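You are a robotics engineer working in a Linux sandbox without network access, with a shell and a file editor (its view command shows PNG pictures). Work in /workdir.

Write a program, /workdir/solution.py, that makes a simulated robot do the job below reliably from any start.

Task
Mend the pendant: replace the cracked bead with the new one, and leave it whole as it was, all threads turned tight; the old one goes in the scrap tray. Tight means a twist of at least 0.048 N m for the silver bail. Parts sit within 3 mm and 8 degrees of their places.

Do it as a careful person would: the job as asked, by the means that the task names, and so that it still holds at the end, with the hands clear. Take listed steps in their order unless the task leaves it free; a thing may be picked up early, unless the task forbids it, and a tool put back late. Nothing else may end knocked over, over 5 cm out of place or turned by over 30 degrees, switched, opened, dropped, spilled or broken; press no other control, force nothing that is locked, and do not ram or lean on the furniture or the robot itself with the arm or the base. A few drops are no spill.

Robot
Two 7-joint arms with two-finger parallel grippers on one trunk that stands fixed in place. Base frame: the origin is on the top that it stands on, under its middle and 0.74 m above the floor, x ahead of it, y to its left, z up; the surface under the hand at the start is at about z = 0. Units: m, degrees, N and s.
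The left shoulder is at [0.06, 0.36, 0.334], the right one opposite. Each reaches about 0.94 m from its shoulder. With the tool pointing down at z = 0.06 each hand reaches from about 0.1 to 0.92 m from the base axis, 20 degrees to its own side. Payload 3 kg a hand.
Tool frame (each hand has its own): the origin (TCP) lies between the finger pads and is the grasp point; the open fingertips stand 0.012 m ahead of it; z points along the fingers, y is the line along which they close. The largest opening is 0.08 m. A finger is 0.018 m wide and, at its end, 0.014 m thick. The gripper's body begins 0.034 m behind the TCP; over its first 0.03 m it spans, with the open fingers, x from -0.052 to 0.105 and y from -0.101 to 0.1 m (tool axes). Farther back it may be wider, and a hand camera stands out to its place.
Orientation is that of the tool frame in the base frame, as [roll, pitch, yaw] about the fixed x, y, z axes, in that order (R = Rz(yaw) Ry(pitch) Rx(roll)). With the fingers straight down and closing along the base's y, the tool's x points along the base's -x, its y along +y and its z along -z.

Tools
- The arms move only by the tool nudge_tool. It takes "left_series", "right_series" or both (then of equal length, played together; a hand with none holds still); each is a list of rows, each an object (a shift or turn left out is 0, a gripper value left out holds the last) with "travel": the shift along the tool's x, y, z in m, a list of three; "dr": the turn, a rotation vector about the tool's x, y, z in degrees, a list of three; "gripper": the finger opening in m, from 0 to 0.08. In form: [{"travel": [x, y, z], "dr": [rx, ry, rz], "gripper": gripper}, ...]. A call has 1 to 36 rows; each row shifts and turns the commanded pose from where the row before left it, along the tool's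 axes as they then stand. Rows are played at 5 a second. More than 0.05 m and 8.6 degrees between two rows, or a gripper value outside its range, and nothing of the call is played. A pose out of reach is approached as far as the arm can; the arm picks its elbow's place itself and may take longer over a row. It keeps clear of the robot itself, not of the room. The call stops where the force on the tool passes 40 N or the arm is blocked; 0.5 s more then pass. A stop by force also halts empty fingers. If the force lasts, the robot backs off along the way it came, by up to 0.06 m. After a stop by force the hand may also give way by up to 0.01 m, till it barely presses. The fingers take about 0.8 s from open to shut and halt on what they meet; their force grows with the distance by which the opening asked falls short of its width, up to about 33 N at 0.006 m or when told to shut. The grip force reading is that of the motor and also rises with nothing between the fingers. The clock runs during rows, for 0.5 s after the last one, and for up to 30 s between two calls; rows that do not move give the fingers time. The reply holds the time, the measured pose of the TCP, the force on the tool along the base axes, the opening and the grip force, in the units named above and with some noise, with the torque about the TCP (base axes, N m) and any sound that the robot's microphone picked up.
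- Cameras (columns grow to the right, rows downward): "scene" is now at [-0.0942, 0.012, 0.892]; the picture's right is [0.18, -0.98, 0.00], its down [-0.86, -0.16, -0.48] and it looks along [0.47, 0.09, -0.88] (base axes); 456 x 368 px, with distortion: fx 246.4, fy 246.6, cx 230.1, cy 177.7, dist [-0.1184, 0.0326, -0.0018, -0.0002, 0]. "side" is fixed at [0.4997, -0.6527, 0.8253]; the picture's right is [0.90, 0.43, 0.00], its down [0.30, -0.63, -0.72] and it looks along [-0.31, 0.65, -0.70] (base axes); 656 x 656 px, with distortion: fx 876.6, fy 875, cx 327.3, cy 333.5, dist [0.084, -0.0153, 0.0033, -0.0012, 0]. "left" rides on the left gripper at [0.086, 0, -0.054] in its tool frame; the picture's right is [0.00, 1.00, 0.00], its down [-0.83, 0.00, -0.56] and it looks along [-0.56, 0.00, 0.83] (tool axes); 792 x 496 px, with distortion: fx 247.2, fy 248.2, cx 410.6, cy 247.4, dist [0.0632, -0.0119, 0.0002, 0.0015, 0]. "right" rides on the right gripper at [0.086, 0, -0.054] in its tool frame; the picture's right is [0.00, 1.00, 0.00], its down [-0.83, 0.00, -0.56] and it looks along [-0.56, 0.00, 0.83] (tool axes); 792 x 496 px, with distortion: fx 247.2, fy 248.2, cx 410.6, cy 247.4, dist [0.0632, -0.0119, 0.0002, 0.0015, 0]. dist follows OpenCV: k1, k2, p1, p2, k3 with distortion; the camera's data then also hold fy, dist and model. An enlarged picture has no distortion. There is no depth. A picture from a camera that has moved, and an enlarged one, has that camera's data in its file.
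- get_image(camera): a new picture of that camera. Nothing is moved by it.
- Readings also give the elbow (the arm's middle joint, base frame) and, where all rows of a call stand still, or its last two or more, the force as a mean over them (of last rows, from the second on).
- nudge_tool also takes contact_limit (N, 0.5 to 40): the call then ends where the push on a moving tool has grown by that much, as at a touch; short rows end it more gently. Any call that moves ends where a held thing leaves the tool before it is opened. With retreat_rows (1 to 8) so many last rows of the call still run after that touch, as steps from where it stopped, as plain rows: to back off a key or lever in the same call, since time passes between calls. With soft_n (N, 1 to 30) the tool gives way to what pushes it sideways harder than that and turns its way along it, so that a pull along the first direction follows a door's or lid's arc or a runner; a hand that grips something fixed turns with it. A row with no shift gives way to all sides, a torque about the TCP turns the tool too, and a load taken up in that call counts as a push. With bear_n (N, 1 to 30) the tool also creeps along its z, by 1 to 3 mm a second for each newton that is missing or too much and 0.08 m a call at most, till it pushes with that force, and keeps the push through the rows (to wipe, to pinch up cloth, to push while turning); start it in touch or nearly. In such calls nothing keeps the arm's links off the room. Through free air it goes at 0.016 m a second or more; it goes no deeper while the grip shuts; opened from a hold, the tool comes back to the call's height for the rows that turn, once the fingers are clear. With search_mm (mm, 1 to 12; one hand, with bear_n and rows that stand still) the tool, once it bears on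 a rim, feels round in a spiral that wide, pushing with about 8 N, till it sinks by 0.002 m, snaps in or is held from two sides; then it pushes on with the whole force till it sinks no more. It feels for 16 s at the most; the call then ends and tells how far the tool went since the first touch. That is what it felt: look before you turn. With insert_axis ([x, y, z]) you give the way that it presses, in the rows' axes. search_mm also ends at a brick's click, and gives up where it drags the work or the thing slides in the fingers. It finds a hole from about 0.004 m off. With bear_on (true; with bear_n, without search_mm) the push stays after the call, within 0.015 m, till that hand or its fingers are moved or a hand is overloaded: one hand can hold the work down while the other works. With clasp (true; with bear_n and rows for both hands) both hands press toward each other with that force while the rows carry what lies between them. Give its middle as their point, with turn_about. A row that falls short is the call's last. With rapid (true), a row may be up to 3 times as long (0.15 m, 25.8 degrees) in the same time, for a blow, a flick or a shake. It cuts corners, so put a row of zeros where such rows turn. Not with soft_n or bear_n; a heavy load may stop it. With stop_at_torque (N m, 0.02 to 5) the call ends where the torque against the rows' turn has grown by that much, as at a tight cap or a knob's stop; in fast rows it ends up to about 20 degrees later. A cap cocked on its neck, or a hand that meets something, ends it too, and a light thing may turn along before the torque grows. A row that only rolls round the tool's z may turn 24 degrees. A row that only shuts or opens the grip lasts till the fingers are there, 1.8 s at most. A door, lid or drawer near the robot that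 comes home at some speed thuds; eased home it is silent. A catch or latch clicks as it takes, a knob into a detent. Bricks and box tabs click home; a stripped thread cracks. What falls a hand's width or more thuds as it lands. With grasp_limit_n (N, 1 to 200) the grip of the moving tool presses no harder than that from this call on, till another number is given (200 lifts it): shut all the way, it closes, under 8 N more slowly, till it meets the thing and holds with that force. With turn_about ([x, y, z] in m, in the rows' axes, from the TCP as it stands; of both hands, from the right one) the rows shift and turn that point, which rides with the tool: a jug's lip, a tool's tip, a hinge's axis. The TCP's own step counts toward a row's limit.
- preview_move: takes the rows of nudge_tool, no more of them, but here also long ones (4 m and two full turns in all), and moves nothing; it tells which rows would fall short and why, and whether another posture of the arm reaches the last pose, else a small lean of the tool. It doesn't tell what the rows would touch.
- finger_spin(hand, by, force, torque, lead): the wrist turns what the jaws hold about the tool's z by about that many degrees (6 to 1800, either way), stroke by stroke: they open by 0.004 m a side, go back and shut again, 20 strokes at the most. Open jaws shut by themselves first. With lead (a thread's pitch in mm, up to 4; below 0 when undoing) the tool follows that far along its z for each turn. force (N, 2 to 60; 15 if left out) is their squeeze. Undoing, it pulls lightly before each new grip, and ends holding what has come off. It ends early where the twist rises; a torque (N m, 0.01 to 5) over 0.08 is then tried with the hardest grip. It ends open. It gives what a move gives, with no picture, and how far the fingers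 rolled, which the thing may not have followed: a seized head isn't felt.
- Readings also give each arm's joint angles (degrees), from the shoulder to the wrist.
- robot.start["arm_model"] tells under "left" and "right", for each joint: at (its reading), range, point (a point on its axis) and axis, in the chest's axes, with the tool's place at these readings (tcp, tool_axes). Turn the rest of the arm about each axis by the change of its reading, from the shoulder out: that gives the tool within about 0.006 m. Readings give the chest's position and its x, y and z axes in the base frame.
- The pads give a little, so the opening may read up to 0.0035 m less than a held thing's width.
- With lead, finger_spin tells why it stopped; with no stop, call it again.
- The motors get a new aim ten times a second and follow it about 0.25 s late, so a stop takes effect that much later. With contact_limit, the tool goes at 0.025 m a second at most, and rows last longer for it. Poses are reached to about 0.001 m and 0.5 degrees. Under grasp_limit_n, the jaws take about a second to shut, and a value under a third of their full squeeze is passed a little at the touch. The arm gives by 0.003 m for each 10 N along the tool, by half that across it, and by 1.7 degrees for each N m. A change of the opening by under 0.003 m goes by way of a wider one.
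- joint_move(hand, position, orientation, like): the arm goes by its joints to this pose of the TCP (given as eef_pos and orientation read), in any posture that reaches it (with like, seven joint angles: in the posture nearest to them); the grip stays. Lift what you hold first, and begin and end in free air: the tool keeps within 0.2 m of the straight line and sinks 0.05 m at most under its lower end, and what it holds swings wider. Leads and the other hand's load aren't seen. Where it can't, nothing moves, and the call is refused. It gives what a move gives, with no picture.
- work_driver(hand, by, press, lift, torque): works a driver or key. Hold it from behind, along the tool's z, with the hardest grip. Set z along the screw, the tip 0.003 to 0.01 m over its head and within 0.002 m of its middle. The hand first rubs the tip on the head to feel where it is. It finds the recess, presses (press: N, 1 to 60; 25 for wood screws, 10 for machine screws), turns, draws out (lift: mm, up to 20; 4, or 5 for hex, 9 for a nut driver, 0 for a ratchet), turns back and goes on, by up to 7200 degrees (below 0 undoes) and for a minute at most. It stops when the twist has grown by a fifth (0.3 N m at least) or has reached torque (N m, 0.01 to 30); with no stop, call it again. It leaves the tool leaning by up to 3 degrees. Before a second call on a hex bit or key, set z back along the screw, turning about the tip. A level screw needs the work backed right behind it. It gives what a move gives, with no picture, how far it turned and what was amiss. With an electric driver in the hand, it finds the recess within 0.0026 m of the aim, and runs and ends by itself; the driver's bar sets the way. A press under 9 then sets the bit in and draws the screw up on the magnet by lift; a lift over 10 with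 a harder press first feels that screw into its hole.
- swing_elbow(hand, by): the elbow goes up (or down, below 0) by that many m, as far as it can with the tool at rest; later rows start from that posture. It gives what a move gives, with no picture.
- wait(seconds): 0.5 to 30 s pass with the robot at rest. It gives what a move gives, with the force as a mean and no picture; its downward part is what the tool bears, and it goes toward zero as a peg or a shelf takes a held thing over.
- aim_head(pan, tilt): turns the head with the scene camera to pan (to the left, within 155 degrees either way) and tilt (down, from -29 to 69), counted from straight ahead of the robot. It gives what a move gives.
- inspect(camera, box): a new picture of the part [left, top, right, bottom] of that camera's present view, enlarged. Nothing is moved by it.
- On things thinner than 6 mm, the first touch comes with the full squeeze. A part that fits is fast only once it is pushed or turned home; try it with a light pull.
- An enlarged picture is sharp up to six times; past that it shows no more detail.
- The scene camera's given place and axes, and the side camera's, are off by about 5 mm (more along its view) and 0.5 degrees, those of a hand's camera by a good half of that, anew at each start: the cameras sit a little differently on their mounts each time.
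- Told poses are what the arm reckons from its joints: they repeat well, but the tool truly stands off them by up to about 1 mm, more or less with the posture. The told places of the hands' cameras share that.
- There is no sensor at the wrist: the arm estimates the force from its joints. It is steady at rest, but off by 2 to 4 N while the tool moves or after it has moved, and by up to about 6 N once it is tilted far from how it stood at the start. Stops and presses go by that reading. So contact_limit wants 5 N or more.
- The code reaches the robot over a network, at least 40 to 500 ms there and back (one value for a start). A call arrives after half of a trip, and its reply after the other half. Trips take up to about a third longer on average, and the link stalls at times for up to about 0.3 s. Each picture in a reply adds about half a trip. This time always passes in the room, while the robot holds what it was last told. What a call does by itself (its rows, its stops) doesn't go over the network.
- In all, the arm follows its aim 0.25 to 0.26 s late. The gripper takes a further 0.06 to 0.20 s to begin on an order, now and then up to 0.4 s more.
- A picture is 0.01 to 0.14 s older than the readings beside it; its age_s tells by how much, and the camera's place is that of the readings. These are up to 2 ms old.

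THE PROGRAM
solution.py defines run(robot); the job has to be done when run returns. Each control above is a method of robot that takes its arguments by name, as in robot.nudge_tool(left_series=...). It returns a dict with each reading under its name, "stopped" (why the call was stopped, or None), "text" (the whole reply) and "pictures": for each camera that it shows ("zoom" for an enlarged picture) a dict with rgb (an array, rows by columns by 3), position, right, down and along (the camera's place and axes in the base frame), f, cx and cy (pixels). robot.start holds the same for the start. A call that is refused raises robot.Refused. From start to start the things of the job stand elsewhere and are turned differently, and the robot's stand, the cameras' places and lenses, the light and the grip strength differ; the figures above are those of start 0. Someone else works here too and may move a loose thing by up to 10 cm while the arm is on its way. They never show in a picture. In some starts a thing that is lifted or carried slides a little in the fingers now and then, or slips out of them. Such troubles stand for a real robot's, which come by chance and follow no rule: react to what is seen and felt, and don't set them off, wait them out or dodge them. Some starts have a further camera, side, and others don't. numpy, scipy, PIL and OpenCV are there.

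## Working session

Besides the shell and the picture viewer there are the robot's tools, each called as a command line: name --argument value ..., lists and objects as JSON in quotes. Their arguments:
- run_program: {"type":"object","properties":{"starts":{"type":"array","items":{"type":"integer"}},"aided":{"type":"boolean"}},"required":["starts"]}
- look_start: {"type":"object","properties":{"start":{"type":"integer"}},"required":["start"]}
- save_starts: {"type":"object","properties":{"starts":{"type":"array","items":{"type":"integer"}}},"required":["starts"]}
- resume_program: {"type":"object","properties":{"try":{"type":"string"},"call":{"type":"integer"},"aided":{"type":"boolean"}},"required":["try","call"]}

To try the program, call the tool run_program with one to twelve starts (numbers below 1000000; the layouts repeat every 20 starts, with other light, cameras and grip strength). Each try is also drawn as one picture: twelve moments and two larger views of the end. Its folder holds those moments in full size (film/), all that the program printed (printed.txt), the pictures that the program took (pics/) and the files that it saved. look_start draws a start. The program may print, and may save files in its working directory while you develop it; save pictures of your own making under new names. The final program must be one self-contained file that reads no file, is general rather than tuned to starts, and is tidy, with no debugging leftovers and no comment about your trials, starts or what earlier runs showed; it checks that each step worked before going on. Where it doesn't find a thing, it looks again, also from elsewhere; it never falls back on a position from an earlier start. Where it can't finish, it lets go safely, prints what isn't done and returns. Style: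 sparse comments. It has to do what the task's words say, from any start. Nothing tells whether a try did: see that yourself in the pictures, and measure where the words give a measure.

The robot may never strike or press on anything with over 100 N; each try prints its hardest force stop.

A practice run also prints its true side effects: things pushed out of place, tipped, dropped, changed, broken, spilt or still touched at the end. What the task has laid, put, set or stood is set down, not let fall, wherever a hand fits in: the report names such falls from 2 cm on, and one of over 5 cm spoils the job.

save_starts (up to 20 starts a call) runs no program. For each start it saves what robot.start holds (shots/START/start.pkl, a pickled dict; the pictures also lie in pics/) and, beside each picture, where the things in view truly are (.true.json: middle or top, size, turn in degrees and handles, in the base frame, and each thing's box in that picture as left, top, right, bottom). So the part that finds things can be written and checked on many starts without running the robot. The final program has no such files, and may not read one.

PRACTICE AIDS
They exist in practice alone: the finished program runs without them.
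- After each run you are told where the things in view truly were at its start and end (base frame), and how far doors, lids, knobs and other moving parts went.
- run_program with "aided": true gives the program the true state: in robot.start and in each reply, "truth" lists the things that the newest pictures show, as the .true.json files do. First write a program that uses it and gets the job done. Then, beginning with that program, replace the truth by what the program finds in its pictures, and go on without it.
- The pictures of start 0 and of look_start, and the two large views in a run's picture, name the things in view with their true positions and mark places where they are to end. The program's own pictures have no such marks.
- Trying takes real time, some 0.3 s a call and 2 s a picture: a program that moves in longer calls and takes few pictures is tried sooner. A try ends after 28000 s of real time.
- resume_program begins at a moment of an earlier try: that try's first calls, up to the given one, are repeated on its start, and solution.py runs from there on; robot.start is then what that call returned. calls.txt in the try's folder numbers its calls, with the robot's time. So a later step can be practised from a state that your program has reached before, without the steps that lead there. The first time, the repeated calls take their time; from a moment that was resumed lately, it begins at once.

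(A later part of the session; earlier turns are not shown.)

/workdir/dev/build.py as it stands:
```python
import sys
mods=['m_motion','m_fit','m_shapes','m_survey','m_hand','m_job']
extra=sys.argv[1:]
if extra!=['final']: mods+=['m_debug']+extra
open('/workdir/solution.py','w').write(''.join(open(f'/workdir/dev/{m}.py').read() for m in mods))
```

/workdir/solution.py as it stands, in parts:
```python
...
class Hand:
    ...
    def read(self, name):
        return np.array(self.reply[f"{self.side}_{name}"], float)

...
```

```bash
cd /workdir/dev; sed -n 1,340p m_job.py
```

```text
# ---------------------------------------------------------------- the parts

HOVER = 0.028           # the TCP above the pin's top, with a held part clear of it
PALM = 0.032            # the TCP goes no farther below the pin's top with the hand upright
PITCH = 0.8
TORQUE = 0.07
FLAT = 36               # degrees between the flats of the bail's cap
MATCH = 0.45            # the least score of a fit that is believed
TILTS = (-22, -15, 0, 10, 20, 30, 36)
TILTED_UP = np.array([attitude(0, tilt)[2] for tilt in TILTS])


class Part:
    """seat: its middle above the pin's top; hold: the TCP above its middle; tone: its colour against the board's."""

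    def __init__(self, name, radius, height, seat, hold, tone, shapes=None):
        self.name, self.radius, self.height, self.seat, self.hold, self.tone = name, radius, height, seat, hold, tone
        self.shapes = shapes or bead_shapes(1000 * radius, 1000 * height)
        self.state = "pin"      # or tight, held, loose, tray, lost
        self.pos, self.axes = None, np.eye(3)
        self.slack = 0.0012     # how far it may seem to have slid in the fingers

    @property
    def upright(self):
        return self.axes[2, 2] > 0.9

    @property
    def facing(self):
        return azimuth(self.axes[:, 0])

    def depth(self, axes):
        """How far it reaches below its middle."""
        return max(-(self.shapes[-1] @ axes[2]).min(), self.height / 2 * axes[2, 2])

    def righting(self, grasp_axes):
        """The least lean that it has when held so, and the hand's tilt for that; a bead may stand on either end."""
        ups = TILTED_UP @ grasp_axes[:, 2]
        ups = ups if self.shapes is BAIL_SHAPES else np.abs(ups)
        return np.degrees(np.arccos(min(ups.max(), 1))), TILTS[ups.argmax()]

    def has_colour(self, view, pos, axes, base):
        pixels = view.project(0.8 * self.shapes[-1] @ axes.T + pos)
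        tone = np.median(tones(sample(view.rgb, pixels[None])[0]), 0)
        return np.linalg.norm((tone - base - self.tone) / TONE_SPREAD) < 3


def leaning(direction, angle):
    """The axes of a part whose top leans that way."""
    return Rotation.from_euler("ZY", [direction, angle], degrees=True).as_matrix()


def fit_level(views, shapes, pos, axes=np.eye(3), spread=0.004, rise=0.0, turn=0.0):
    """Where the shapes are near pos, at its height give or take rise: pos, axes and score."""
    step = max(0.0004, 1.5 / views[0].scale(pos))
    pos, _ = search(views, shapes, pos, axes, grid((spread, spread, rise), step), step)
    return refine(views, shapes, pos, axes, [0.01, 0.01, rise, 0, 0, turn])


def fit_ring(views, pos, rough):
    """The axes of the upright bail at pos: x along its ring, the way that is nearer to the rough direction."""
    offsets = grid([0.0003] * 3, 0.0003)
    axes = max((leaning(rough + turn, 0) for turn in range(-90, 90, 6)),
               key=lambda a: search(views, RING_SHAPES, pos, a, offsets, 0.0003)[1])
    return refine(views, RING_SHAPES, pos, axes, [0.0003] * 3 + [0, 0, 0.2])[1]


# ---------------------------------------------------------------- the bench

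class Bench:
    """What stands where, as the hands' cameras have seen it."""

    def __init__(self, robot):
        self.hands = [Hand(robot, side) for side in SHOULDERS]
        self.hand = self.worker = self.hands[0]
        self.bail = Part("bail", 0.0075, 0.012, 0.0, 0.008, (0.17, -0.34, 0.5), BAIL_SHAPES)
        self.beads = [Part("pink bead", 0.007, 0.01, -0.012, 0.009, (0.5, -0.26, 0.45)),
                      Part("black bead", 0.0078, 0.011, -0.0225, 0.0085, (0.2, -0.3, -0.4)),
                      Part("amber bead", 0.009, 0.013, -0.0345, 0.0075, (0.68, -1.0, 0.0))]
        self.cracked = Part("cracked bead", 0.011, 0.016, -0.049, 0.009, (-0.3, -0.33, 0.2))
        self.new = Part("new bead", 0.011, 0.016, -0.049, 0.009, (-0.75, -0.3, 0.1))
        self.parts = [self.bail, *self.beads, self.cracked, self.new]
        self.bail.state, self.new.state = "tight", "lost"
        self.base = self.board = self.tray = self.leaflet = self.pin = None
        self.pin_known = False

    @property
    def yaw(self):
        """The hand's yaw for work at the pendant."""
        return -15.0 * self.worker.sign

    def use(self, hand):
        if hand is not self.hand:
            self.hand.travel(self.hand.hub, 0.0)
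            self.hand.swing(self.hand.home)
            self.hand = hand
            hand.swing(hand.hub)

    def overviews(self):
        """Pictures of the whole table from one place after another."""
        hand = self.hand
        for x, y, yaw in ((0.21, 0.0, 0), (0.27, -0.16, 0), (0.36, 0.08, 0), (0.3, -0.05, -70)):
            hand.travel(np.array([x, y * hand.sign, 0.32]), yaw * hand.sign)
            yield hand.look()

    def survey(self):
        """Maps the table and returns the last picture of it."""
        board = tray = vice = None
        for view in self.overviews():
            if board is None:
                self.base = board_tone(view)
            board, tray = board or find_board(view, self.base), tray or find_tray(view, self.base)
            vice = find_vice(view, self.base) if vice is None else vice
            self.leaflet = find_leaflet(view, self.base) or self.leaflet
            if board and tray and vice is not None:
                self.board, self.tray = board, tray
                if self.pin is None or apart(vice, self.pin) > 0.005:
                    self.pin, self.pin_known = np.r_[vice[:2], PIN_Z], False
                return view
        raise Trouble("the board, the tray and the vice were not all found")

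    def things(self, part, floor):
        """What the hand has to keep clear of while it works on a part that stands at that height."""
        stack = max([p.seat + 0.017 for p in self.parts if p.state in ("pin", "tight")], default=-0.055)
        things = [*ROBOT_THINGS, tray_thing(self.tray), round_thing(self.pin, 0.006, self.pin[2]),
                  round_thing(self.pin, 0.012, self.pin[2] + stack)]
        things += [round_thing(p.pos, p.radius + 0.002, p.pos[2] + 0.017)
                   for p in self.parts if p is not part and p.state in ("loose", "tray")]
        if self.leaflet:
            things.append(leaflet_thing(self.leaflet))
        if floor < VICE_Z - 0.002:
            things.append(round_thing(self.pin, VICE_RADIUS, VICE_Z))
        if floor < 0.002:
            things.append(square_thing(self.board, BOARD_Z))
        return things

    def floors(self, point):
        """The heights at which a part may stand there."""
        vice, board = apart(point, self.pin) - VICE_RADIUS, outside(self.board, point)
        if outside(self.tray, point) < 0:
            return [TRAY_FLOOR + rise for rise in (0, BOARD_Z / 2, BOARD_Z)]
        return [VICE_Z] * int(vice < 0.004) + [BOARD_Z] * int(vice > 0 and board < 0.006) + [0.0] * int(board > 0.002)

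    def fits(self, part, view, near, spread):
        """Fits of the part as it may rest near there: upright, toppled, or cocked on the pin's top."""
        if near[2] > PIN_Z - 0.02:
            return [fit_level([view], part.shapes, near, leaning(a, 40), 0.004, 0.002, 0.2) for a in range(0, 360, 30)]
        fits, ray = [], near - view.origin
        for stands in ([np.eye(3)], [leaning(a, angle) for angle in (45, 90) for a in range(0, 360, 20)]):
            for axes in stands:
                for floor in {f for reach in (0.9, 1, 1.1) for f in self.floors(view.origin + reach * ray)}:
                    pos = near + ray * (floor + part.depth(axes) - near[2]) / ray[2]
                    if floor in self.floors(pos):
                        fits.append(fit_level([view], part.shapes, pos, axes, spread, turn=0.2 * (len(stands) > 1)))
            if any(score > 0.65 for _, _, score in fits):
                break
        return fits

    def measure(self, part, near, spread=0.005):
        """Looks closely at that place; if the part is there, notes how it stands."""
        view = self.hand.look(near, 0.04)
        fits = self.fits(part, view, near, spread)
        # A toppled part is tried in many directions, so it has to fit better.
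        pos, axes, score = max(fits, key=lambda fit: fit[2] + 0.05 * fit[1][2, 2], default=(near, np.eye(3), 0))
        if score + 0.05 * axes[2, 2] < 0.58 or not part.has_colour(view, pos, axes, self.base):
            return False
        if part is self.bail and axes[2, 2] > 0.9:
            axes = fit_ring([view], pos, part.facing)
        part.pos, part.axes, part.state = pos, axes, "loose"
        return True

    def scrapped(self, view):
        """Whether the picture shows the cracked bead between the tray's walls."""
        tone, shown = from_above(view, 0.02)
        teal = shown & (outside(self.tray, AREA) < -0.006) & (tone - self.base < [0.08, -0.12, 2]).all(-1)
        there = teal.sum() * CELL ** 2 > 1e-4
        if there:
            self.cracked.pos, self.cracked.state = np.r_[AREA[teal].mean(0), 0.02], "tray"
        return there

    def seek(self, part, view):
        """Tries the likeliest spots in a picture of the table."""
        if part is self.cracked and self.scrapped(view):
            return True
        like = blobs(view, self.base, part)
        if part is self.new:
            like[outside(self.tray, AREA) < 0.005] = 0
        height = BOARD_Z + part.radius
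        known = [p.pos for p in self.parts if p is not part and p.state in ("loose", "tray")]
        for point in known + [np.r_[self.pin[:2], z] for z in np.arange(VICE_Z, 0.16, 0.005)]:
            scale = (view.origin[2] - height) / (view.origin[2] - point[2])
            like[apart(AREA, view.origin + (point - view.origin) * scale) < 0.012 * scale] = 0
        if self.leaflet:
            back, side = ((AREA - self.leaflet.centre) @ heading(self.leaflet.turn + a)[:2] for a in (0, 90))
            like[(back > 0) & (np.abs(side) < self.leaflet.half[1] + back)] = 0
        like[like < 0.25] = 0
        if part.pos is not None:
            like /= 1 + (apart(AREA, part.pos) / 0.12) ** 2
        for _ in range(6):
            spot = AREA[np.unravel_index(like.argmax(), like.shape)]
            if not like.any():
                break
            if self.measure(part, np.r_[spot, height], 0.007):
                return True
            like[apart(AREA, spot) < 0.012] = 0
        return False

    def on_table(self, part):
        return self.seek(part, self.survey()) or any(self.seek(part, view) for view in self.overviews())

    def sight(self, shapes, above, rise, yaw):
        """The pendant's top from two sides: its place, the score and the pictures."""
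        self.use(self.worker)
        hand, over = self.hand, self.pin + above * UP
        hand.travel(over, yaw + np.copysign(60, easy_yaw(hand.side, over) - yaw))
        views = [hand.look(self.pin + 0.01 * UP, 0.045)]
        hand.go(over, yaw)
        views.append(hand.look(self.pin + 0.01 * UP, 0.045))
        pos, _, score = fit_level(views, shapes, self.pin + (rise - 0.002) * UP, spread=0.005, rise=rise)
        return pos, score, views

    def sight_bail(self):
        """The height of the bail on the pin, or None."""
        pos, score, views = self.sight(BAIL_SHAPES, 0.04, 0.004, self.yaw)
        if score > MATCH and self.bail.has_colour(views[1], pos, np.eye(3), self.base):
            self.pin[:2], self.bail.axes = pos[:2], fit_ring(views, pos, self.bail.facing)
            return pos[2]

    def over_pin(self, yaw):
        """Brings the hand over the bare pin, and returns the picture in which it has found the pin's top."""
        self.use(self.worker)
        if self.pin_known:
            self.hand.travel(self.pin + HOVER * UP, yaw)
            view = self.hand.look(self.pin + 0.01 * UP, 0.045)
            pos, _, score = fit_level([view], PIN_SHAPES, self.pin)
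            if score > MATCH and apart(pos, self.pin) < 0.0012:
                self.pin = pos
                return view
        pos, score, views = self.sight(PIN_SHAPES, HOVER, 0.002, yaw)
        if score < MATCH:
            self.survey()
            pos, score, views = self.sight(PIN_SHAPES, HOVER, 0.002, yaw)
        if score < 0.75 * MATCH:
            raise Trouble("the pin was not found")
        self.pin, self.pin_known = pos, True
        return views[1]

    def on_seat(self, part):
        """Whether the bead is in its place on the pin; the hand is over the pin."""
        seat = self.pin + part.seat * UP
        view = self.hand.look(seat, 0.04)
        pos, axes, score = fit_level([view], part.shapes, seat, spread=0.0016)
        return score > MATCH and part.has_colour(view, pos, axes, self.base)

    def on_pin(self, part):
        if part is self.bail:
            there = self.sight_bail() is not None
        elif self.bail.state == "tight":
            return False
        else:
            self.use(self.worker)
            self.hand.travel(self.pin + 0.04 * UP, self.yaw)
            if self.measure(part, self.pin):
                return True
            there = self.over_pin(self.yaw) and self.on_seat(part)
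        if there:
            part.state = "pin"
        return there

    def locate(self, part):
        """Searches the pin and the table, first where the part was last."""
        away = part.pos is not None and apart(part.pos, self.pin) > 0.02
        if not any(there(part) for there in ((self.on_table, self.on_pin) if away else (self.on_pin, self.on_table))):
            raise Trouble(f"the {part.name} was not found")


# ---------------------------------------------------------------- the job

class Job(Bench):
    def __init__(self, robot):
        super().__init__(robot)
        self.grasp = self.grasp_axes = None     # the held part, in the tool frame
        self.seated = self.facing = None        # the bail's height and its ring's direction as first found
        self.screwed = True                     # whether the bail is in its thread
        self.chosen, self.failed = None, []     # the present step's stance, and those of steps that went wrong

    def choose(self, hand, stances, opening, things):
        """The stance with most room that the arm can reach; each comes with a cost."""
        def doubt(s):
            return sum(apart(s.pos, failed.pos) < 0.01 and abs(wrapped(s.yaw - failed.yaw, 180)) < 25
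                       and abs(s.tilt - failed.tilt) < 12 for failed in self.failed)

        rated = [(room_for(hand.side, s, opening, things), cost + doubt(s) / 2, s) for s, cost in stances]
        rated = sorted((r for r in rated if r[0] > 0), key=lambda r: r[1] - r[0])
        if rated:
            self.use(hand)
        trials = [rated[i ** 2][2] for i in range(25) if i ** 2 < len(rated)]
        self.chosen = next(filter(hand.can_reach, trials), None)
        return self.chosen

    def yaws(self, hand, point):
        """Yaws within the wrist's range, each with its cost."""
        easy = easy_yaw(hand.side, point)
        return [(yaw, 0.002 * abs(yaw + 15 * hand.sign) + 0.001 * abs(yaw - easy))
                for yaw in easy + np.arange(-135, 136, 7.5)]

    def holds(self, part):
        return part.height - 0.003 < self.hand.width < 2 * part.radius + 0.002

    def note_grasp(self, part, pos, axes):
        part.pos = pos
        if not self.holds(part):
            part.state = "lost"
            raise Trouble(f"the {part.name} is not in the fingers")
        self.grasp = self.hand.axes.T @ (pos - self.hand.pos) * [1, 0, 1]
        self.grasp_axes = self.hand.axes.T @ axes
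        part.state = "held"

    def close_on(self, part, stance, pos, axes):
        if self.hand.lower(stance.pos, 10) > 0.002:
            raise Trouble(f"the fingers met something on their way to the {part.name}")
        self.hand.grip(0, GRIP_N)
        self.note_grasp(part, pos, axes)

    def square(self, yaw):
        """The nearest yaw at which the fingers lie on two flats of the bail, and so do not turn it as they shut."""
        return yaw + wrapped(self.bail.facing - yaw, FLAT)

    def at_bail(self):
        """Brings the open fingers round the bail, and returns its height."""
        height = self.sight_bail()
        if height is None:
            self.survey()
            height = self.sight_bail()
        if height is None:
            self.bail.state, self.bail.pos = "lost", self.pin
            raise Trouble("the bail is not on the pin")
        self.hand.go(np.r_[self.pin[:2], height + 0.024], self.square(self.yaw), opening=0.028)
        if self.hand.lower(np.r_[self.pin[:2], height + self.bail.hold], 10) > 0.002:
```

```bash
cd /workdir/dev; sed -n 341,660p m_job.py
```

```text
            raise Trouble("the fingers met something on their way to the bail")
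        return height

    def spin_bail(self, by):
        """Turns the bail, clockwise for by above 0: how far the fingers rolled, and whether the twist rose."""
        hand = self.hand
        options = {"force": 22, "lead": PITCH, "torque": TORQUE} if by > 0 else {"force": GRIP_N, "lead": -PITCH}
        hand.reply = hand.robot.finger_spin(hand=hand.side, by=by, **options)
        rolled = hand.reply.get("fingers rolled", 0)
        self.bail.axes = leaning(self.bail.facing - rolled, 0)
        return rolled, "rose" in hand.reply["text"]

    def unscrew(self):
        height = self.at_bail()
        hand, bail = self.hand, self.bail
        if self.seated is None:
            self.seated, self.pin[2], self.facing = height, height, bail.facing
        bail.state = "pin"
        if self.screwed:
            self.spin_bail(-1800)
        else:
            hand.grip(0, GRIP_N)
        if self.holds(bail):
            self.screwed = False
            self.note_grasp(bail, hand.pos - (bail.hold + 0.001) * UP, bail.axes)
            hand.rise(self.pin[2] + HOVER, 0.05)

    def tighten(self):
        """Screws the bail down till the twist rises, then turns on; it is tight if it no longer follows the fingers."""
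        self.at_bail()
        hand, before, square = self.hand, self.bail.facing, self.hand.stance.yaw
        rolled, rose = self.spin_bail(770)
        if not rose:
            return
        hand.go(hand.pos, square)
        hand.grip(0, GRIP_N)
        hand.play([{"dr": [0, 0, 2]}] * 7 + [{}])
        hand.grip(0.024)
        height = self.sight_bail()
        stuck = rolled < 10 or abs(wrapped(self.bail.facing - before)) < 7
        if stuck and height is not None and abs(height - self.seated) < 0.0013:
            self.bail.state = "tight"

    def take_off(self, part):
        self.over_pin(self.yaw)
        hand, middle = self.hand, self.pin + part.seat * UP
        stance = Stance(middle + part.hold * UP, self.yaw, 0.0)
        if stance.pos[2] < self.pin[2] - PALM:
            stance = Stance(middle - attitude(self.yaw, 40) @ [-0.002, 0, 0.007], self.yaw, 40.0)
        hand.go(np.r_[stance.pos[:2], hand.pos[2]], stance.yaw, stance.tilt, opening=2 * part.radius + 0.013)
        self.close_on(part, stance, middle, np.eye(3))
        hand.rise(self.pin[2] + HOVER, 0.05)

    def grasps(self, hand, part):
        """Stances for taking a loose part; a toppled one is best taken so that tilting the hand stands it up."""
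        floor, yaws = part.pos[2] - part.depth(part.axes), self.yaws(hand, part.pos)
        if part is self.bail and part.upright:
            # Best such that the hand need not turn far to give the ring its old direction.
            yaws = [(yaw, cost + abs(wrapped(yaw + self.facing - part.facing - self.yaw)) / 150)
                    for yaw, cost in {round(self.square(yaw), 1): cost for yaw, cost in yaws}.items()]
        found = []
        for tilt in TILTS:
            pos = np.r_[part.pos[:2], max(part.pos[2] + part.hold, floor + 0.002 + tip_depth(tilt))]
            for yaw, cost in yaws:
                if not part.upright:
                    cost += part.righting(attitude(yaw, tilt).T @ part.axes)[0] / 20
                elif tilt:
                    cost += 0.5 + abs(tilt) / 100
                found += [(Stance(pos + shift * heading(yaw), yaw, tilt), cost + (shift / 0.008) ** 2)
                          for shift in (0, -0.004, 0.004, -0.007, 0.007)]
        return found

    def plan_pick(self, part, wanted):
        things = self.things(part, part.pos[2] - part.depth(part.axes))
        for spare in (0.013, 0.007):
            for hand in sorted(self.hands, key=lambda h: h is not wanted):
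                stance = self.choose(hand, self.grasps(hand, part), 2 * part.radius + spare, things)
                if stance:
                    return stance, 2 * part.radius + spare
        raise Trouble(f"there is no room to take the {part.name}")

    def pick(self, part, wanted):
        stance, opening = self.plan_pick(part, wanted)
        hand, pos, axes = self.hand, part.pos, part.axes
        hand.travel(stance.pos + 0.03 * UP, stance.yaw, stance.tilt, opening)
        if not self.measure(part, pos):
            part.state = "lost"
        elif np.linalg.norm(part.pos - pos) < 0.004 and np.abs(np.diag(axes.T @ part.axes)).min() > 0.985:
            stance = stance._replace(pos=stance.pos + part.pos - pos)
            hand.go(stance.pos + 0.02 * UP)
            self.close_on(part, stance, part.pos, axes if part.upright else part.axes)
            hand.rise(stance.pos[2] + 0.02, 0.05)

    def placing(self, part, point, yaw, tilt):
        """The stance in which the held part stands at point."""
        axes = attitude(yaw, tilt)
        offset = axes @ self.grasp
        height = max(part.depth(axes @ self.grasp_axes) - offset[2] - 0.0005, tip_depth(tilt) + 0.001)
        return Stance(np.r_[point[:2] - offset[:2], point[2] + height], yaw, tilt)

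    def set_down(self, part, stance, opening):
        hand = self.hand
        hand.go(stance.pos + 0.02 * UP)
        hand.lower(stance.pos, 7)
        part.pos, part.axes = hand.pos + hand.axes @ self.grasp, hand.axes @ self.grasp_axes
        hand.grip(opening)
        part.state = "lost"
        hand.rise(hand.pos[2] + 0.03, 0.08)

    def park(self, part, wanted):
        """Stands the held part on a free spot of the board, within reach of the hand that is wanted next."""
        hand, things = self.hand, self.things(part, BOARD_Z)
        _, tilt = part.righting(self.grasp_axes)
        spots = AREA[::10, ::10].reshape(-1, 2)
        spots = np.c_[spots, np.full(len(spots), BOARD_Z)][outside(self.board, spots) < -0.02]
        gaps = np.min([thing(spots) for thing in things + [square_thing(self.tray, 0.028)]], 0)
        worth = (np.minimum(gaps / 0.045, 1) + 4 * np.minimum(apart(spots, np.zeros(2)), 0.19)
                 - 3 * np.abs(apart(spots, self.pin) - 0.12)
                 + [min(arm_room(h.side, spot) for h in (hand, wanted)) for spot in spots])
        best = np.argsort(-worth)[:16:2]
        stances = [(self.placing(part, spots[i], yaw, tilt), cost - worth[i])
                   for i in best if gaps[i] > 0.02 for yaw, cost in self.yaws(hand, spots[i])]
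        opening = 2 * part.radius + 0.013
        stance = self.choose(hand, stances, opening, things)
        if not stance:
            raise Trouble(f"there is no room to put the {part.name} down")
        hand.travel(stance.pos + 0.03 * UP, stance.yaw, stance.tilt)
        self.set_down(part, stance, opening)
        self.measure(part, part.pos, 0.008)

    def scrap(self, part):
        hand, tray = self.hand, self.tray
        middle = np.r_[tray.centre, TRAY_FLOOR]
        stances = [(self.placing(part, middle + BOARD_Z * UP, yaw, tilt), cost + abs(tilt - 20) / 100)
                   for yaw, cost in self.yaws(hand, middle) for tilt in (0, 15, 25)]
        opening = 2 * part.radius + 0.005
        stance = self.choose(hand, stances, opening, self.things(part, BOARD_Z))
        if not stance:
            self.scrapper = self.hands[hand is self.hands[0]]
            return self.park(part, self.scrapper)
        hand.travel(stance.pos + 0.11 * UP, stance.yaw, stance.tilt)
        seen = find_tray(hand.look(), self.base)
        if not seen:
            self.survey()
            return
        self.tray = seen
        if apart(seen.centre, tray.centre) < 0.008:
            hand.go(stance.pos + np.r_[seen.centre - tray.centre, 0.03])
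            self.set_down(part, self.placing(part, np.r_[seen.centre, TRAY_FLOOR], stance.yaw, stance.tilt), opening)
            hand.rise(stance.pos[2] + 0.11)
            self.scrapped(hand.look())

    def sits_well(self, part, view):
        """Whether the held part has not slid in the fingers; each doubt widens the tolerance."""
        expected = self.hand.pos + self.hand.axes @ self.grasp
        pos, _, score = fit_level([view], part.shapes, expected)
        if score > MATCH and np.linalg.norm(pos - expected) < part.slack:
            self.grasp = self.hand.axes.T @ ((pos + expected) / 2 - self.hand.pos)
            return True
        part.slack += 0.0004
        return False

    def bail_yaw(self):
        """The hand's yaw at which the held bail faces as at first: whole turns of its thread bring it back to that."""
        easy = easy_yaw(self.hand.side, self.pin)
        turn = wrapped(self.facing - azimuth(attitude(easy) @ self.grasp_axes[:, 0]))
        return easy + (turn if abs(turn) < 130 else wrapped(turn, 180))

    def slip_on(self, part, shift):
        """Lowers the held part over the pin; True if the pin has entered it."""
        hand = self.hand
        level = self.pin - hand.axes @ self.grasp + shift
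        touch = level[2] + part.height / 2
        end = np.r_[level[:2], max(level[2] + part.seat + 0.0015 * (part is self.bail), self.pin[2] - PALM)]
        hand.go(np.r_[level[:2], touch + 0.003], speed=0.05)
        for attempt in range(5):
            deep = hand.pos[2] < touch - 0.004
            if (attempt > 1 and not deep) or hand.lower(end, 15 if deep else 7) < 0.0015:
                break
        self.check_hold(part)
        entered = hand.pos[2] < touch - (0.0015 if part is self.bail else 0.003)
        if entered and part is self.bail:
            hand.move(end, speed=0.02)
        return entered

    def thread(self, part):
        hand = self.hand
        if hand is not self.worker or (attitude(0) @ self.grasp_axes)[2, 2] < 0.998:
            return self.park(part, self.worker)
        yaw = self.bail_yaw() if part is self.bail else self.yaw
        for shift in (0, 0.0012, -0.0012, 0.0024, -0.0024):
            view = self.over_pin(yaw)
            self.check_hold(part)
            if not self.sits_well(part, view):
                return self.park(part, self.worker)
            if self.slip_on(part, shift * heading(yaw)):
                break
            hand.rise(self.pin[2] + HOVER, 0.05)
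        else:
            return self.park(part, self.worker)
        if part is self.bail:
            part.state, part.axes, self.screwed = "pin", hand.axes @ self.grasp_axes, True
            self.spin_bail(720)
            return
        hand.grip(2 * part.radius + 0.013)
        part.state, part.pos = "lost", self.pin
        hand.rise(self.pin[2] + HOVER, 0.06)
        if self.on_seat(part):
            part.state = "pin"

    def check_hold(self, part):
        if part.state == "held" and not self.holds(part):
            raise Trouble(f"the {part.name} has left the fingers")

    def step(self, part, goal):
        self.chosen = None
        self.check_hold(part)
        if part.state == "lost":
            self.locate(part)
        elif part.state in ("pin", "tight"):
            if part is not self.bail:
                self.take_off(part)
            elif goal == "tight" and self.screwed:
                self.tighten()
            else:
                self.unscrew()
        elif part.state != "held":
            self.pick(part, self.scrapper if goal == "tray" else self.worker)
        elif goal == "loose":
            self.park(part, self.worker)
        elif goal == "tray":
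            self.scrap(part)
        else:
            self.thread(part)

    def recover(self, part):
        hand = self.hand
        hand.reply = hand.robot.wait(seconds=1.5)
        if part.state == "held" and not self.holds(part):
            part.state, part.pos = "lost", hand.pos
        elif self.chosen:
            self.failed.append(self.chosen)
        if part.state == "loose":
            part.state = "lost"
        if part.state != "held":
            hand.grip(max(hand.width, 2 * part.radius + 0.007))
        hand.rise(speed=0.08)

    def bring(self, part, goal):
        """Takes one step after another till the part is where it should be."""
        troubles, unsettled = 0, False
        for _ in range(30):
            try:
                if unsettled:
                    self.recover(part)
                    unsettled = False
                if part.state == goal:
                    return
                self.step(part, goal)
            except (Trouble, self.hand.robot.Refused) as trouble:
                print(f"{part.name}: {trouble}")
                troubles, unsettled = troubles + 1, True
                if troubles > 6:
                    break
        raise Trouble(f"the {part.name} could not be brought to its place")

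    def prepare(self):
        for hand in self.hands:
            known = hand.calibrate()
            hand.go(hand.home, 0.0, 0.0)
            if not known and not hand.calibrate():
                print(f"the {hand.side} camera is taken to sit as built")
        self.hand.swing(self.hand.hub)
        self.locate(self.new)
        needs = ((self.pin, 1), (self.tray.centre + [0.05, 0], 0.2), (self.new.pos, 0.1))
        self.worker = self.scrapper = max(self.hands, key=lambda hand: sum(
            weight * max(arm_room(hand.side, point), -1) for point, weight in needs))

    def mend(self):
        self.prepare()
        for part in (self.bail, *self.beads):
            self.bring(part, "loose")
        self.bring(self.cracked, "tray")
        for part in (self.new, *self.beads[::-1]):
            self.bring(part, "pin")
        self.bring(self.bail, "tight")
        if not self.scrapped(self.survey()):
            self.cracked.state = "lost"
            self.bring(self.cracked, "tray")

    def leave(self):
        """Lets go of whatever is held and takes the hand away."""
        try:
            for part in self.parts:
                if part.state == "held" and self.holds(part):
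                    self.park(part, self.hand)
            self.hand.grip(max(self.hand.width, 0.03))
            self.hand.travel(self.hand.hub, 0.0)
        except (Trouble, self.hand.robot.Refused) as trouble:
            print(trouble)


def run(robot):
    job = Job(robot)
    try:
        job.mend()
        print("The pendant is mended.")
    except Exception as trouble:
        print(f"Not done: {trouble}.", *(f"The {part.name} is {part.state}." for part in job.parts))
    job.leave()
```

```bash
cd /workdir/dev; cat m_fit.py m_shapes.py m_survey.py; cat m_debug.py x_drop.py
```

```text
# ---------------------------------------------------------------- pictures

class View:
    """A picture taken from origin; the rows of axes are its right, down and along."""

    def __init__(self, picture, origin, axes, blinds=()):
        self.rgb, self.origin, self.axes = picture["rgb"], origin, axes
        self.focal = np.array([picture["f"], picture.get("fy", picture["f"])])
        self.centre = np.array([picture["cx"], picture["cy"]])
        self.dist = picture.get("dist")
        self.slopes = {}
        self.covers = [polygon(self.project(cloud))[1:] for cloud in blinds]

    def project(self, points):
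        d = (points - self.origin) @ self.axes.T
        flat = d[..., :2] / np.maximum(d[..., 2:], 1e-3)
        if self.dist is not None:
            r2 = np.minimum((flat ** 2).sum(-1, keepdims=True), 4.0)
            bend = np.array([self.dist[3], self.dist[2]])
            flat = flat * (1 + self.dist[0] * r2 + self.dist[1] * r2 ** 2 + 2 * flat @ bend[:, None]) + r2 * bend
        return flat * self.focal + self.centre

    def inside(self, pixels, margin=3):
        return ((pixels > margin) & (pixels < np.array(self.rgb.shape[1::-1]) - margin)).all(-1)

    def scale(self, point):
        """Pixels per metre there."""
        return self.focal[0] / max((point - self.origin) @ self.axes[2], 0.02)

    def edges(self, pixels, normals, blur):
        """The step in colour across the normals, less that along them."""
        if not pixels.size:
            return np.zeros(pixels.shape[:-1])
        if blur not in self.slopes:
            smooth = cv2.GaussianBlur(np.sqrt(self.rgb.astype(np.float32) + 4), (0, 0), blur)
            self.slopes[blur] = [cv2.Sobel(smooth, -1, dx, 1 - dx, scale=blur * 2.5 / 8) for dx in (1, 0)]
        gx, gy = (sample(g, pixels) for g in self.slopes[blur])
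        nx, ny = normals.T.astype(np.float32)[:, :, None]
        return np.linalg.norm(gx * nx + gy * ny, axis=-1) - np.linalg.norm(gx * ny - gy * nx, axis=-1)


def polygon(pixels):
    """The convex hull: which points, where they are, and each side's outward normal."""
    order = cv2.convexHull(pixels.astype(np.float32), returnPoints=False)[:, 0]
    corners = pixels[order]
    return order, corners, unit((np.roll(corners, -1, 0) - corners)[:, ::-1] * [1, -1] + 1e-9)


def sample(image, pixels):
    return cv2.remap(image, pixels.astype(np.float32), None, cv2.INTER_LINEAR)


def saturate(step):
    step = np.maximum(step, 0)
    return step / (step + 0.8)


# ---------------------------------------------------------------- fitting shapes to pictures

def turned(profile, sides=40):
    """Points on a body of revolution about z; the profile is (radius, z) in mm."""
    angles = np.linspace(0, 2 * np.pi, sides, endpoint=False)
    return np.vstack([np.c_[r * np.cos(angles), r * np.sin(angles), np.full(sides, z)] for r, z in profile]) / 1000


def outline(view, shapes, pos, axes, spacing=0.0006):
    """Points on the outlines of convex shapes, each of which hides the later ones, and their normals."""
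    points, normals, covers = [], [], list(view.covers)
    for cloud in shapes:
        order, corners, outward = polygon(view.project(cloud @ axes.T + pos))
        length = np.linalg.norm(np.roll(corners, -1, 0) - corners, axis=1) + 1e-9
        ends = np.cumsum(length)
        total = ends[-1] if len(order) > 2 else ends[0]
        count = int(np.clip(total / (spacing * view.scale(pos)), 6, 120))
        at = (np.arange(count) + 0.5) * total / count
        i = np.searchsorted(ends, at)
        rest = ((ends[i] - at) / length[i])[:, None]
        spots = cloud[order[i]] * rest + cloud[np.roll(order, -1)[i]] * (1 - rest)
        pixels = view.project(spots @ axes.T + pos)
        shown = np.ones(count, bool)
        for cover, facing in covers:
            shown &= ((pixels[:, None] - cover) * facing).sum(-1).max(1) > 1.5
        points.append(spots[shown])
        normals.append(outward[i][shown])
        if len(order) > 2:
            covers.append((corners, outward))
    return np.vstack(points), np.vstack(normals)


def search(views, shapes, pos, axes, offsets, step):
    """The best of the offsets from pos, and its score."""
    total = np.zeros(len(offsets))
    for view in views:
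        points, normals = outline(view, shapes, pos, axes, 2 * step)
        pixels = view.project(points @ axes.T + pos + offsets[:, None])
        blur = max(round(0.5 * step * view.scale(pos)), 1)
        total += saturate(view.edges(pixels, normals, blur)).sum(1) / max(len(points), 15)
    return pos + offsets[total.argmax()], total.max() / len(views)


def grid(spread, step, frame=np.eye(3)):
    ticks = [np.arange(-round(s / step), round(s / step) + 1) * step for s in spread]
    return np.stack(np.meshgrid(*ticks), -1).reshape(-1, 3) @ frame.T


def refine(views, shapes, pos, axes, freedom, frame=np.eye(3), prior=None):
    """Pulls the outlines onto the edges. freedom: how far pos (m) and axes (rad) may go along frame."""
    freedom = np.asarray(freedom, float)
    state = np.r_[frame.T @ (pos - (pos if prior is None else prior)), 0, 0, 0]
    base, upright = pos - frame @ state[:3], axes

    def pose(s):
        return base + frame @ s[:3], Rotation.from_rotvec(frame @ s[3:]).as_matrix() @ upright

    for reach in (0.0008, 0.0005, 0.0003, 0.0003, 0.0003):
        pos, axes = pose(state)
        rows, gaps, weights, scores = [], [], [], []
        for view in views:
            points, normals = outline(view, shapes, pos, axes)
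            pixels, scale = view.project(points @ axes.T + pos), view.scale(pos)
            ticks = np.linspace(-1, 1, 25)
            span = max(reach * scale, 2.0)
            steps = view.edges(pixels + span * ticks[:, None, None] * normals, normals, 1.5)
            best = (steps * np.exp(-ticks[:, None] ** 2)).argmax(0)
            weight = saturate(steps[best, np.arange(len(best))]) * view.inside(pixels) / (1 + (3 * ticks[best]) ** 2)
            moved = [pose(state + 1e-4 * e) for e in np.eye(6)]
            rows.append(np.array([((view.project(points @ r.T + p) - pixels) * normals).sum(1) for p, r in moved]).T
                        / (1e-4 * scale))
            gaps.append(span * ticks[best] / scale)
            weights.append(weight)
            scores.append(saturate(steps[10:15].max(0))[view.inside(pixels)].sum() / max(len(best), 15))
        rows, gaps, weights = np.vstack(rows), np.concatenate(gaps), np.concatenate(weights) / 0.0002 ** 2
        stiffness = 1 / np.maximum(freedom, 1e-7) ** 2
        state = state + np.linalg.solve(rows.T * weights @ rows + np.diag(stiffness),
                                        rows.T * weights @ gaps - stiffness * state)
    return (*pose(state), np.mean(scores))


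def pad_edges(opening):
    lines = np.array([[(-8.5, 1, -5.55), (-8.5, 7.5, -5.55)], [(8, 2, 10.25), (8, 8.5, 10.25)],
                      [(8.5, 9.45, -4.5), (8.5, 9.45, 9)], [(-7.5, 8.15, -5.55), (7.5, 8.15, -5.55)],
                      [(-8.5, 0, -5), (-8.5, 0, 0)]]) / 1000 + [0, opening / 2, 0]
    return [*lines, *(lines * [1, -1, 1])]


def pad_blocks(opening):
    block = box_points((-0.009, opening / 2 - 0.0008, -0.006), (0.009, opening / 2 + 0.015, 0.0115), 1.0)
    return [block, block * [1, -1, 1]]


def bead_shapes(radius, height):
    """The mouth of the bore, the liner's rim and the rounded body, about the bead's middle."""
    half = height / 2
    corner = 0.5 * half
    arc = np.radians([0, 20, 40, 60])
    profile = [(radius - corner * (1 - np.cos(a)), s * (half - corner * (1 - np.sin(a)))) for a in arc for s in (1, -1)]
    return [turned([(3.4, half)]), turned([(3.95, half)]), turned(profile)]


BAIL_SHAPES = [turned([(5.95, 5.3)]), turned([(5.95, 5.3), (7.0, 4.3)]), turned([(7.5, 1.8)]),
               turned([(7.5, 1.8), (7.5, -5.2)])]
PIN_SHAPES = [turned([(0.9, 0), (1.6, -0.4), (1.95, -1.1)], 20), turned([(2.0, -1.1), (2.0, -6.2)], 20)]
RING_SHAPES = [turned([(4.5 + 1.1 * np.cos(a), 1.1 * np.sin(a)) for a in np.linspace(-1.5, 1.5, 9)], 24)[:, [0, 2, 1]]
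               + 0.0098 * UP]


# ---------------------------------------------------------------- maps of the table

CELL = 0.0015
TONE_SPREAD = np.array([0.2, 0.22, 0.35])
AREA = np.stack(np.meshgrid(np.arange(0.04, 0.54, CELL), np.arange(-0.42, 0.42, CELL), indexing="ij"), -1)


def tones(rgb):
    """Redness, blueness and brightness, on log scales."""
    r, g, b = np.moveaxis(np.log(np.asarray(rgb, np.float32) + 4), -1, 0)
    return np.stack([r - g, b - g, (r + g + b) / 3], -1)


def from_above(view, height):
    """The tones of the plane at that height, and where the picture shows it."""
    points = np.dstack([AREA, np.full(AREA.shape[:2], height)])
    pixels = view.project(points)
    shown = view.inside(pixels) & (unit(points - view.origin) @ view.axes[2] > 0.45)
    return cv2.GaussianBlur(tones(sample(view.rgb, pixels)), (0, 0), 0.8), shown


def disc(radius):
    return cv2.getStructuringElement(cv2.MORPH_ELLIPSE, (2 * round(radius / CELL) + 1,) * 2)


def patches(mask, thin=0.003):
    """The places of the cells in each sizeable patch of the mask, the largest first."""
    labels, count = ndimage.label(cv2.morphologyEx(mask.astype(np.uint8), cv2.MORPH_OPEN, disc(thin)))
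    sizes = np.bincount(labels.ravel())[1:]
    return [AREA[labels == i + 1].astype(np.float32) for i in np.argsort(-sizes)[:6] if sizes[i] > 400]


def board_tone(view):
    tone, shown = from_above(view, BOARD_Z)
    blue = np.where(shown, np.minimum(tone[..., 1], 0.15 - tone[..., 0]), -1)
    window = (round(0.14 / CELL), round(0.3 / CELL))
    i, j = np.unravel_index(ndimage.uniform_filter(blue, window, mode="constant", cval=-1).argmax(), blue.shape)
    near = (np.abs(AREA - AREA[i, j]) < [0.07, 0.15]).all(-1)
    return np.median(tone[near & shown], 0)


def find_board(view, base):
    tone, shown = from_above(view, BOARD_Z)
    for cells in patches(shown & (np.linalg.norm((tone - base) * [1, 1, 0.15], axis=-1) < 0.24)):
        centre, sides, turn = cv2.minAreaRect(cells)
        if abs(min(sides) - 0.2) < 0.03 and abs(max(sides) - 0.4) < 0.04:
            return Slab(np.array(centre), turn, np.array(sides) / 2 + 0.006)


def find_tray(view, base):
    tone, shown = from_above(view, 0.018)
    tone -= base
    for cells in patches(shown & (tone[..., 0] > 0.6) & (tone[..., 0] + tone[..., 1] > 0.16), 0.0015):
        centre, sides, turn = cv2.minAreaRect(cells)
        if 0.062 < min(sides) and max(sides) < 0.1 and len(cells) * CELL ** 2 > 0.5 * np.prod(sides):
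            return Slab(np.array(centre), turn, np.full(2, 0.0375))


def find_vice(view, base):
    tone, shown = from_above(view, VICE_Z)
    grey = shown * np.exp(-(((tone - base - [0.12, -0.27, 0.05]) / [0.2, 0.17, 0.8]) ** 2).sum(-1))
    inner, outer = (cv2.filter2D(grey, -1, k / k.sum()) for k in (disc(VICE_RADIUS), disc(1.4 * VICE_RADIUS)))
    match = 2 * (inner - outer) * (AREA[..., 0] < 0.33)
    if match.max() > 0.25:
        return np.r_[AREA[np.unravel_index(match.argmax(), match.shape)], VICE_Z]


def find_leaflet(view, base):
    """The edge on which it stands, as a flat slab."""
    tone, shown = from_above(view, 0.0)
    paper = shown & ((tone - base) @ [-1, 1, 0.3] > -0.47) & (tone[..., 2] > base[2] + 0.6)
    for cells in patches(ndimage.binary_fill_holes(paper), 0.0015)[:1]:
        corners = cv2.approxPolyDP(cv2.convexHull(cells), 0.006, True)[:, 0].astype(float)
        sides = np.roll(corners, -1, 0) - corners
        i = (-sides[:, 1] - 0.5 * np.abs(sides[:, 0])).argmax()
        if np.linalg.norm(sides[i]) > 0.15:
            return Slab(corners[i] + sides[i] / 2, azimuth(sides[i]) + 90, np.array([0, np.linalg.norm(sides[i]) / 2]))


def blobs(view, base, part):
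    """How much each place looks like the part: a spot of about its colour that is no blend of its two sides."""
    tone, shown = from_above(view, BOARD_Z + part.radius)
    spot = disc(0.7 * part.radius)
    tone = (tone - base) / TONE_SPREAD
    middle = cv2.filter2D(tone, -1, spot / spot.sum())
    contrast = 3
    for angle in range(0, 180, 30):
        shift = np.round(heading(angle)[:2] * (part.radius + 0.006) / CELL).astype(int)
        one, other = (np.roll(tone, side * shift, (0, 1)) - middle for side in (1, -1))
        share = np.clip((one * (one - other)).sum(-1) / (((one - other) ** 2).sum(-1) + 1e-6), 0, 1)
        contrast = np.minimum(contrast, np.linalg.norm(one + share[..., None] * (other - one), axis=-1))
    unlike = np.linalg.norm(middle - np.array(part.tone) / TONE_SPREAD, axis=-1)
    like = contrast / (1 + unlike ** 2 / 3) * ndimage.binary_erosion(shown, iterations=4)
    return ndimage.gaussian_filter(like, 0.002 / CELL)


# ================================================================ development only
import pickle, time, re
np.set_printoptions(precision=4, suppress=True, linewidth=220, floatmode='fixed')
TRUTH, SHOTS, NOW = {}, [], {'t': 0, 'tag': ''}
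NAMES = {'bail': 'silver bail'}
class Spy:
    def __init__(self, robot): self._r = robot; self.start = robot.start; self.Refused = robot.Refused; self._see(robot.start)
    def _see(self, r):
        for t in r.get('truth', []) or []:
            if 'centre' in t: TRUTH[t['name']] = dict(t, at=r.get('time'))
        NOW['t'] = r.get('time', NOW['t'])
    def __getattr__(self, name):
        f = getattr(self._r, name)
        def call(**k):
            try: r = f(**k)
            except self.Refused as e: say('PRINT REFUSED', name, e); raise
            self._see(r)
            if name == 'preview_move':
                if 'every row' not in r['text']: say('preview', r['text'][:170])
                return r
            snd = re.findall(r'(?:sound|heard)[^;]*', r['text'], re.I)
            if snd: say('SOUND', snd)
            if name == 'finger_spin' and TRUTH: self._see(self._r.get_image(camera=k['hand'])); say('  after spin', TRUTH['silver bail']['yaw'], 'vice', TRUTH.get('pendant vice', {}).get('yaw'))
            if r.get('stopped') or name in ('finger_spin', 'swing_elbow', 'joint_move'):
                s = k.get('hand') or ('left' if 'left_series' in k else 'right')
                say(name, {a: b for a, b in k.items() if 'series' not in a and name != 'joint_move'}, r[s + '_eef_pos'], r[s + '_contact_force'], 'w', r[s + '_width'], 'rolled', r.get('fingers rolled'), '|', str(r.get('stopped'))[:90])
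            for s in ('left', 'right'):
                if s + '_elbow' in r and r[s + '_elbow'][2] < 0.49 and s + '_series' in k: say('LOW ELBOW', s, r[s + '_elbow'], r[s + '_eef_pos'])
                if s + '_elbow' in r and abs(r[s + '_elbow'][1]) > 0.44 and (s + '_series' in k or k.get('hand') == s): say('WIDE ELBOW', s, r[s + '_elbow'], r[s + '_eef_pos'], r[s + '_joint angles'][:3])
            return r
        return call
def say(*a):
    with open('log.txt', 'a') as f: print(f"{NOW['t']:6.1f}", *a, file=f)
def truth_of(part):
    t = TRUTH.get(NAMES.get(part.name, part.name))
    return '' if t is None else f"true {t['centre']} tilt {t['tilt']} yaw {t['yaw']}"
def wrap(owner, name, after=None, before=None):
    f = getattr(owner, name) if isinstance(owner, type) else owner[name]
    def g(*a, **k):
        if before: before(*a, **k)
        r = f(*a, **k)
        if after: after(r, *a, **k)
        return r
    setattr(owner, name, g) if isinstance(owner, type) else owner.__setitem__(name, g)
FITS = []
def _fit(r, views, shapes, pos, *a, **k): FITS.append((r, pos))
wrap(globals(), 'fit_level', _fit)
def last():
    (p, R, s), g = max(FITS, key=lambda f: f[0][2]) if FITS else ((0, 0, 0), 0); n = len(FITS); FITS.clear()
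    return f"fit {p} score {s:.2f} moved {np.round((p - g) * 1000, 1).tolist() if n else ''} n={n} up {np.round(R[:, 2], 2).tolist() if n else ''}"
def _look(v, self, *a, **k):
    ok, jpg = cv2.imencode('.png', v.rgb)
    SHOTS.append(dict(t=NOW['t'], tag=NOW['tag'], side=self.side, png=jpg, origin=v.origin, axes=v.axes, focal=v.focal, centre=v.centre, dist=v.dist, pos=self.pos, rot=self.axes, width=self.width, truth=dict(TRUTH), point=a[0] if a else None))
wrap(Hand, 'look', _look)
wrap(Hand, 'calibrate', lambda r, h: say('calibrate', h.side, r, h.lens))
def _step(j, part, goal): NOW['tag'] = f'{part.name}|{part.state}|{goal}'; say('STEP', part.name, part.state, '->', goal)
wrap(Job, 'step', before=_step)
wrap(Bench, 'survey', lambda r, j: say('survey board', j.board.centre, j.board.half, 'tray', j.tray.centre, 'pin', j.pin, 'leaf', j.leaflet and j.leaflet.centre))
COL = []
_hc = Part.has_colour
def hc(self, view, pos, axes, base):
    pixels = view.project(0.8 * self.shapes[-1] @ axes.T + pos)
    tone = np.median(tones(sample(view.rgb, pixels[None])[0]), 0) - base
    COL[:] = [np.round(tone.astype(float), 2).tolist(), round(float(np.linalg.norm((tone - self.tone) / TONE_SPREAD)), 1)]
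    return _hc(self, view, pos, axes, base)
Part.has_colour = hc
def col():
    c = list(COL); COL.clear(); return c
wrap(Bench, 'measure', lambda r, j, part, *a: say('  measure', part.name, r, last(), col(), truth_of(part), 'ring', round(part.facing, 1)))
wrap(Bench, 'sight', lambda r, j, *a: say('  sight', last(), TRUTH.get('pendant vice', {}).get('centre'), truth_of(j.bail)))
wrap(Bench, 'sight_bail', lambda r, j: say('  bail', r, col(), 'ring', round(j.bail.facing, 1), 'vice yaw', TRUTH.get('pendant vice', {}).get('yaw')))
wrap(Bench, 'scrapped', lambda r, j, v: say('  scrapped', r, j.cracked.pos, truth_of(j.cracked)))
wrap(Bench, 'over_pin', lambda r, j, y: FITS and say('  pin', round(y), last(), TRUTH.get('pendant vice', {}).get('centre')))
wrap(Bench, 'on_seat', lambda r, j, part: say('  on_seat', r, last(), col(), truth_of(part)))
wrap(Job, 'sits_well', lambda r, j, part, v: say('  sits_well', r, last(), j.grasp, truth_of(part), 'tcp', j.hand.pos))
wrap(Job, 'choose', lambda r, j, hand, st, o, th: say('  choose', hand.side, r and (r.pos, round(float(r.yaw)), r.tilt, 'room', round(float(room_for(hand.side, r, o, th)), 2))))
wrap(Job, 'note_grasp', lambda r, j, part, *a: say('  grasp', part.name, 'w', j.hand.width, j.grasp))
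wrap(Hand, 'lower', lambda r, h, *a: say('  lower short', round(r * 1000, 1), h.pos, h.read('contact_force').round(1).tolist()))
_run = run
import builtins
def print(*a, **k):
    if 'file' not in k: say('PRINT', *a)
    builtins.print(*a, **k)
def run(robot):
    t = time.time()
    try: (globals().get('experiment') or _run)(Spy(robot))
    finally:
        pickle.dump(SHOTS, open('shots.pkl', 'wb')); builtins.print('sim', NOW['t']); say('END; cpu', round(time.process_time()), 'wall', round(time.time() - t))
import traceback
_mend = Job.mend
def mend(self):
    try: _mend(self)
    except Trouble: raise
    except Exception: say('PRINT CRASH', traceback.format_exc()); raise
Job.mend = mend


# ================================================================ drop test (development only)
import random
JOB = []
_init = Job.__init__
def _i(self, robot): _init(self, robot); JOB.append(self)
Job.__init__ = _i
_play = Hand.play
PLAN = {}
def play(self, rows, **o):
    j = JOB[0]
    held = [p for p in j.parts if p.state == 'held']
    if held and not o and NOW['tag']:
        part = held[0]; name, state, goal = NOW['tag'].split('|')
        key = (name, 'on' if goal in ('pin', 'tight') else 'off')
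        z = self.pos[2]; ax = self.axes; p = self.pos.copy()
        if PLAN.get(key):
            mode, v = PLAN[key][0]
            for k, r in enumerate(rows):
                p = p + ax @ np.array(r.get('travel', [0, 0, 0])); ax = ax @ Rotation.from_rotvec(r.get('dr', [0, 0, 0]), degrees=True).as_matrix()
                if (mode == 'z' and z < v <= p[2]) or (mode == 'xy' and apart(p, self.pos) > v and p[2] > .15):
                    PLAN[key].pop(0)
                    if mode == 'xy':
                        rows = [dict(r) for r in rows[:k + 3]]; rows[max(k - 1, 0)]['gripper'] = self.width + .012
                        _play(self, rows + [{'gripper': 0.0}])
                    else:
                        _play(self, rows[:k + 1])
                        if v > .175:
                            st = self.stance; PLAN_ = dict(PLAN); PLAN.clear()
                            self.move(np.r_[st.pos[:2], .2], st.yaw, 65); PLAN.update(PLAN_)
                        _play(self, [{'gripper': self.width + .012}, {}, {'gripper': 0.0}])
                        if v > .175: self.move(self.pos, st.yaw, 0)
                    self.reply = dict(self.reply, stopped='stopped: the held thing left the tool (INJECTED)')
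                    say('DROP', name, self.pos)
                    return False
    return _play(self, rows, **o)
Hand.play = play
def experiment(robot):
    rnd = random.Random(int(abs(robot.start['left_eef_pos'][0] * 1e4 + robot.start['right_eef_pos'][1] * 1e7)))
    names = ['new bead', 'amber bead', 'black bead', 'pink bead']
    a, b = rnd.sample(names, 2)
    PLAN[a, 'on'] = [('z', .18)]
    PLAN[b, 'on'] = [('xy', rnd.uniform(.02, .08))]
    if rnd.random() < .75: PLAN['bail', 'on'] = [rnd.choice([('z', .18), ('z', .18), ('xy', .04)])]
    else: PLAN['bail', 'off'] = [('z', .165)]
    if rnd.random() < .6: PLAN[rnd.choice(['cracked bead', 'amber bead', 'pink bead', 'black bead']), 'off'] = [('xy', rnd.uniform(.003, .03))]
    say('PLAN', PLAN)
    _run(robot)
```

```bash
cd /workdir/dev; python - <<'E'
s=open('x_drop.py').read()
s=s.replace("[rnd.choice([('z', .18), ('z', .18), ('xy', .04)])]","[rnd.choice([('z', .06), ('z', .12), ('xy', .04)])]")
open('x_drop.py','w').write(s)
E
python build.py x_drop; python -c "import ast;ast.parse(open('/workdir/solution.py').read())"; cat odd.py
```

```text
import sys,re,glob
# prints the unusual lines of logs
for f in sorted(glob.glob(f'/workdir/runs/{sys.argv[1]}*/log.txt'),key=lambda f:int(re.search(r'start(\d+)',f)[1])):
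    print('==',f.split('/')[-2]); steps=[]
    for l in open(f):
        l=l.rstrip(); m=re.search(r'score (\d\.\d+)',l); mv=re.search(r'moved \[([-\d.]+), ([-\d.]+)',l)
        odd=any(k in l for k in('False','None [','PRINT','LOW','WIDE','DROP','preview','swing','left the tool','blocked','END')) or re.search(r'(bail|choose \w+) None', l)
        if m and float(m[1])<.54: odd=True
        if mv and max(abs(float(mv[1])),abs(float(mv[2])))>(1.0 if 'sits_well' in l or ' pin ' in l else 3.5): odd=True
        r=re.search(r"'room', ([\d.]+)",l)
        if r and float(r[1])<.45: odd=True
        s=re.search(r'lower short ([-\d.]+)',l)
        if s and float(s[1])>2 and 'tray' not in steps[-1]: odd=True
        if 'STEP' in l:
            k=l[12:]
            if k in steps and 'bail pin' not in k or 'lost' in k: odd=True
            steps.append(k)
        if 'mended' in l or 'END' in l or 'STEP bail' in l or 'swing' in l or 'LOW ELBOW' in l and ' 0.2' in l.split('] [')[-1][6:12]: odd=False
        if 'SOUND' in l: odd=True
        if odd: print(re.sub(r' +',' ',l)[:int(sys.argv[2]) if len(sys.argv)>2 else 230])
```

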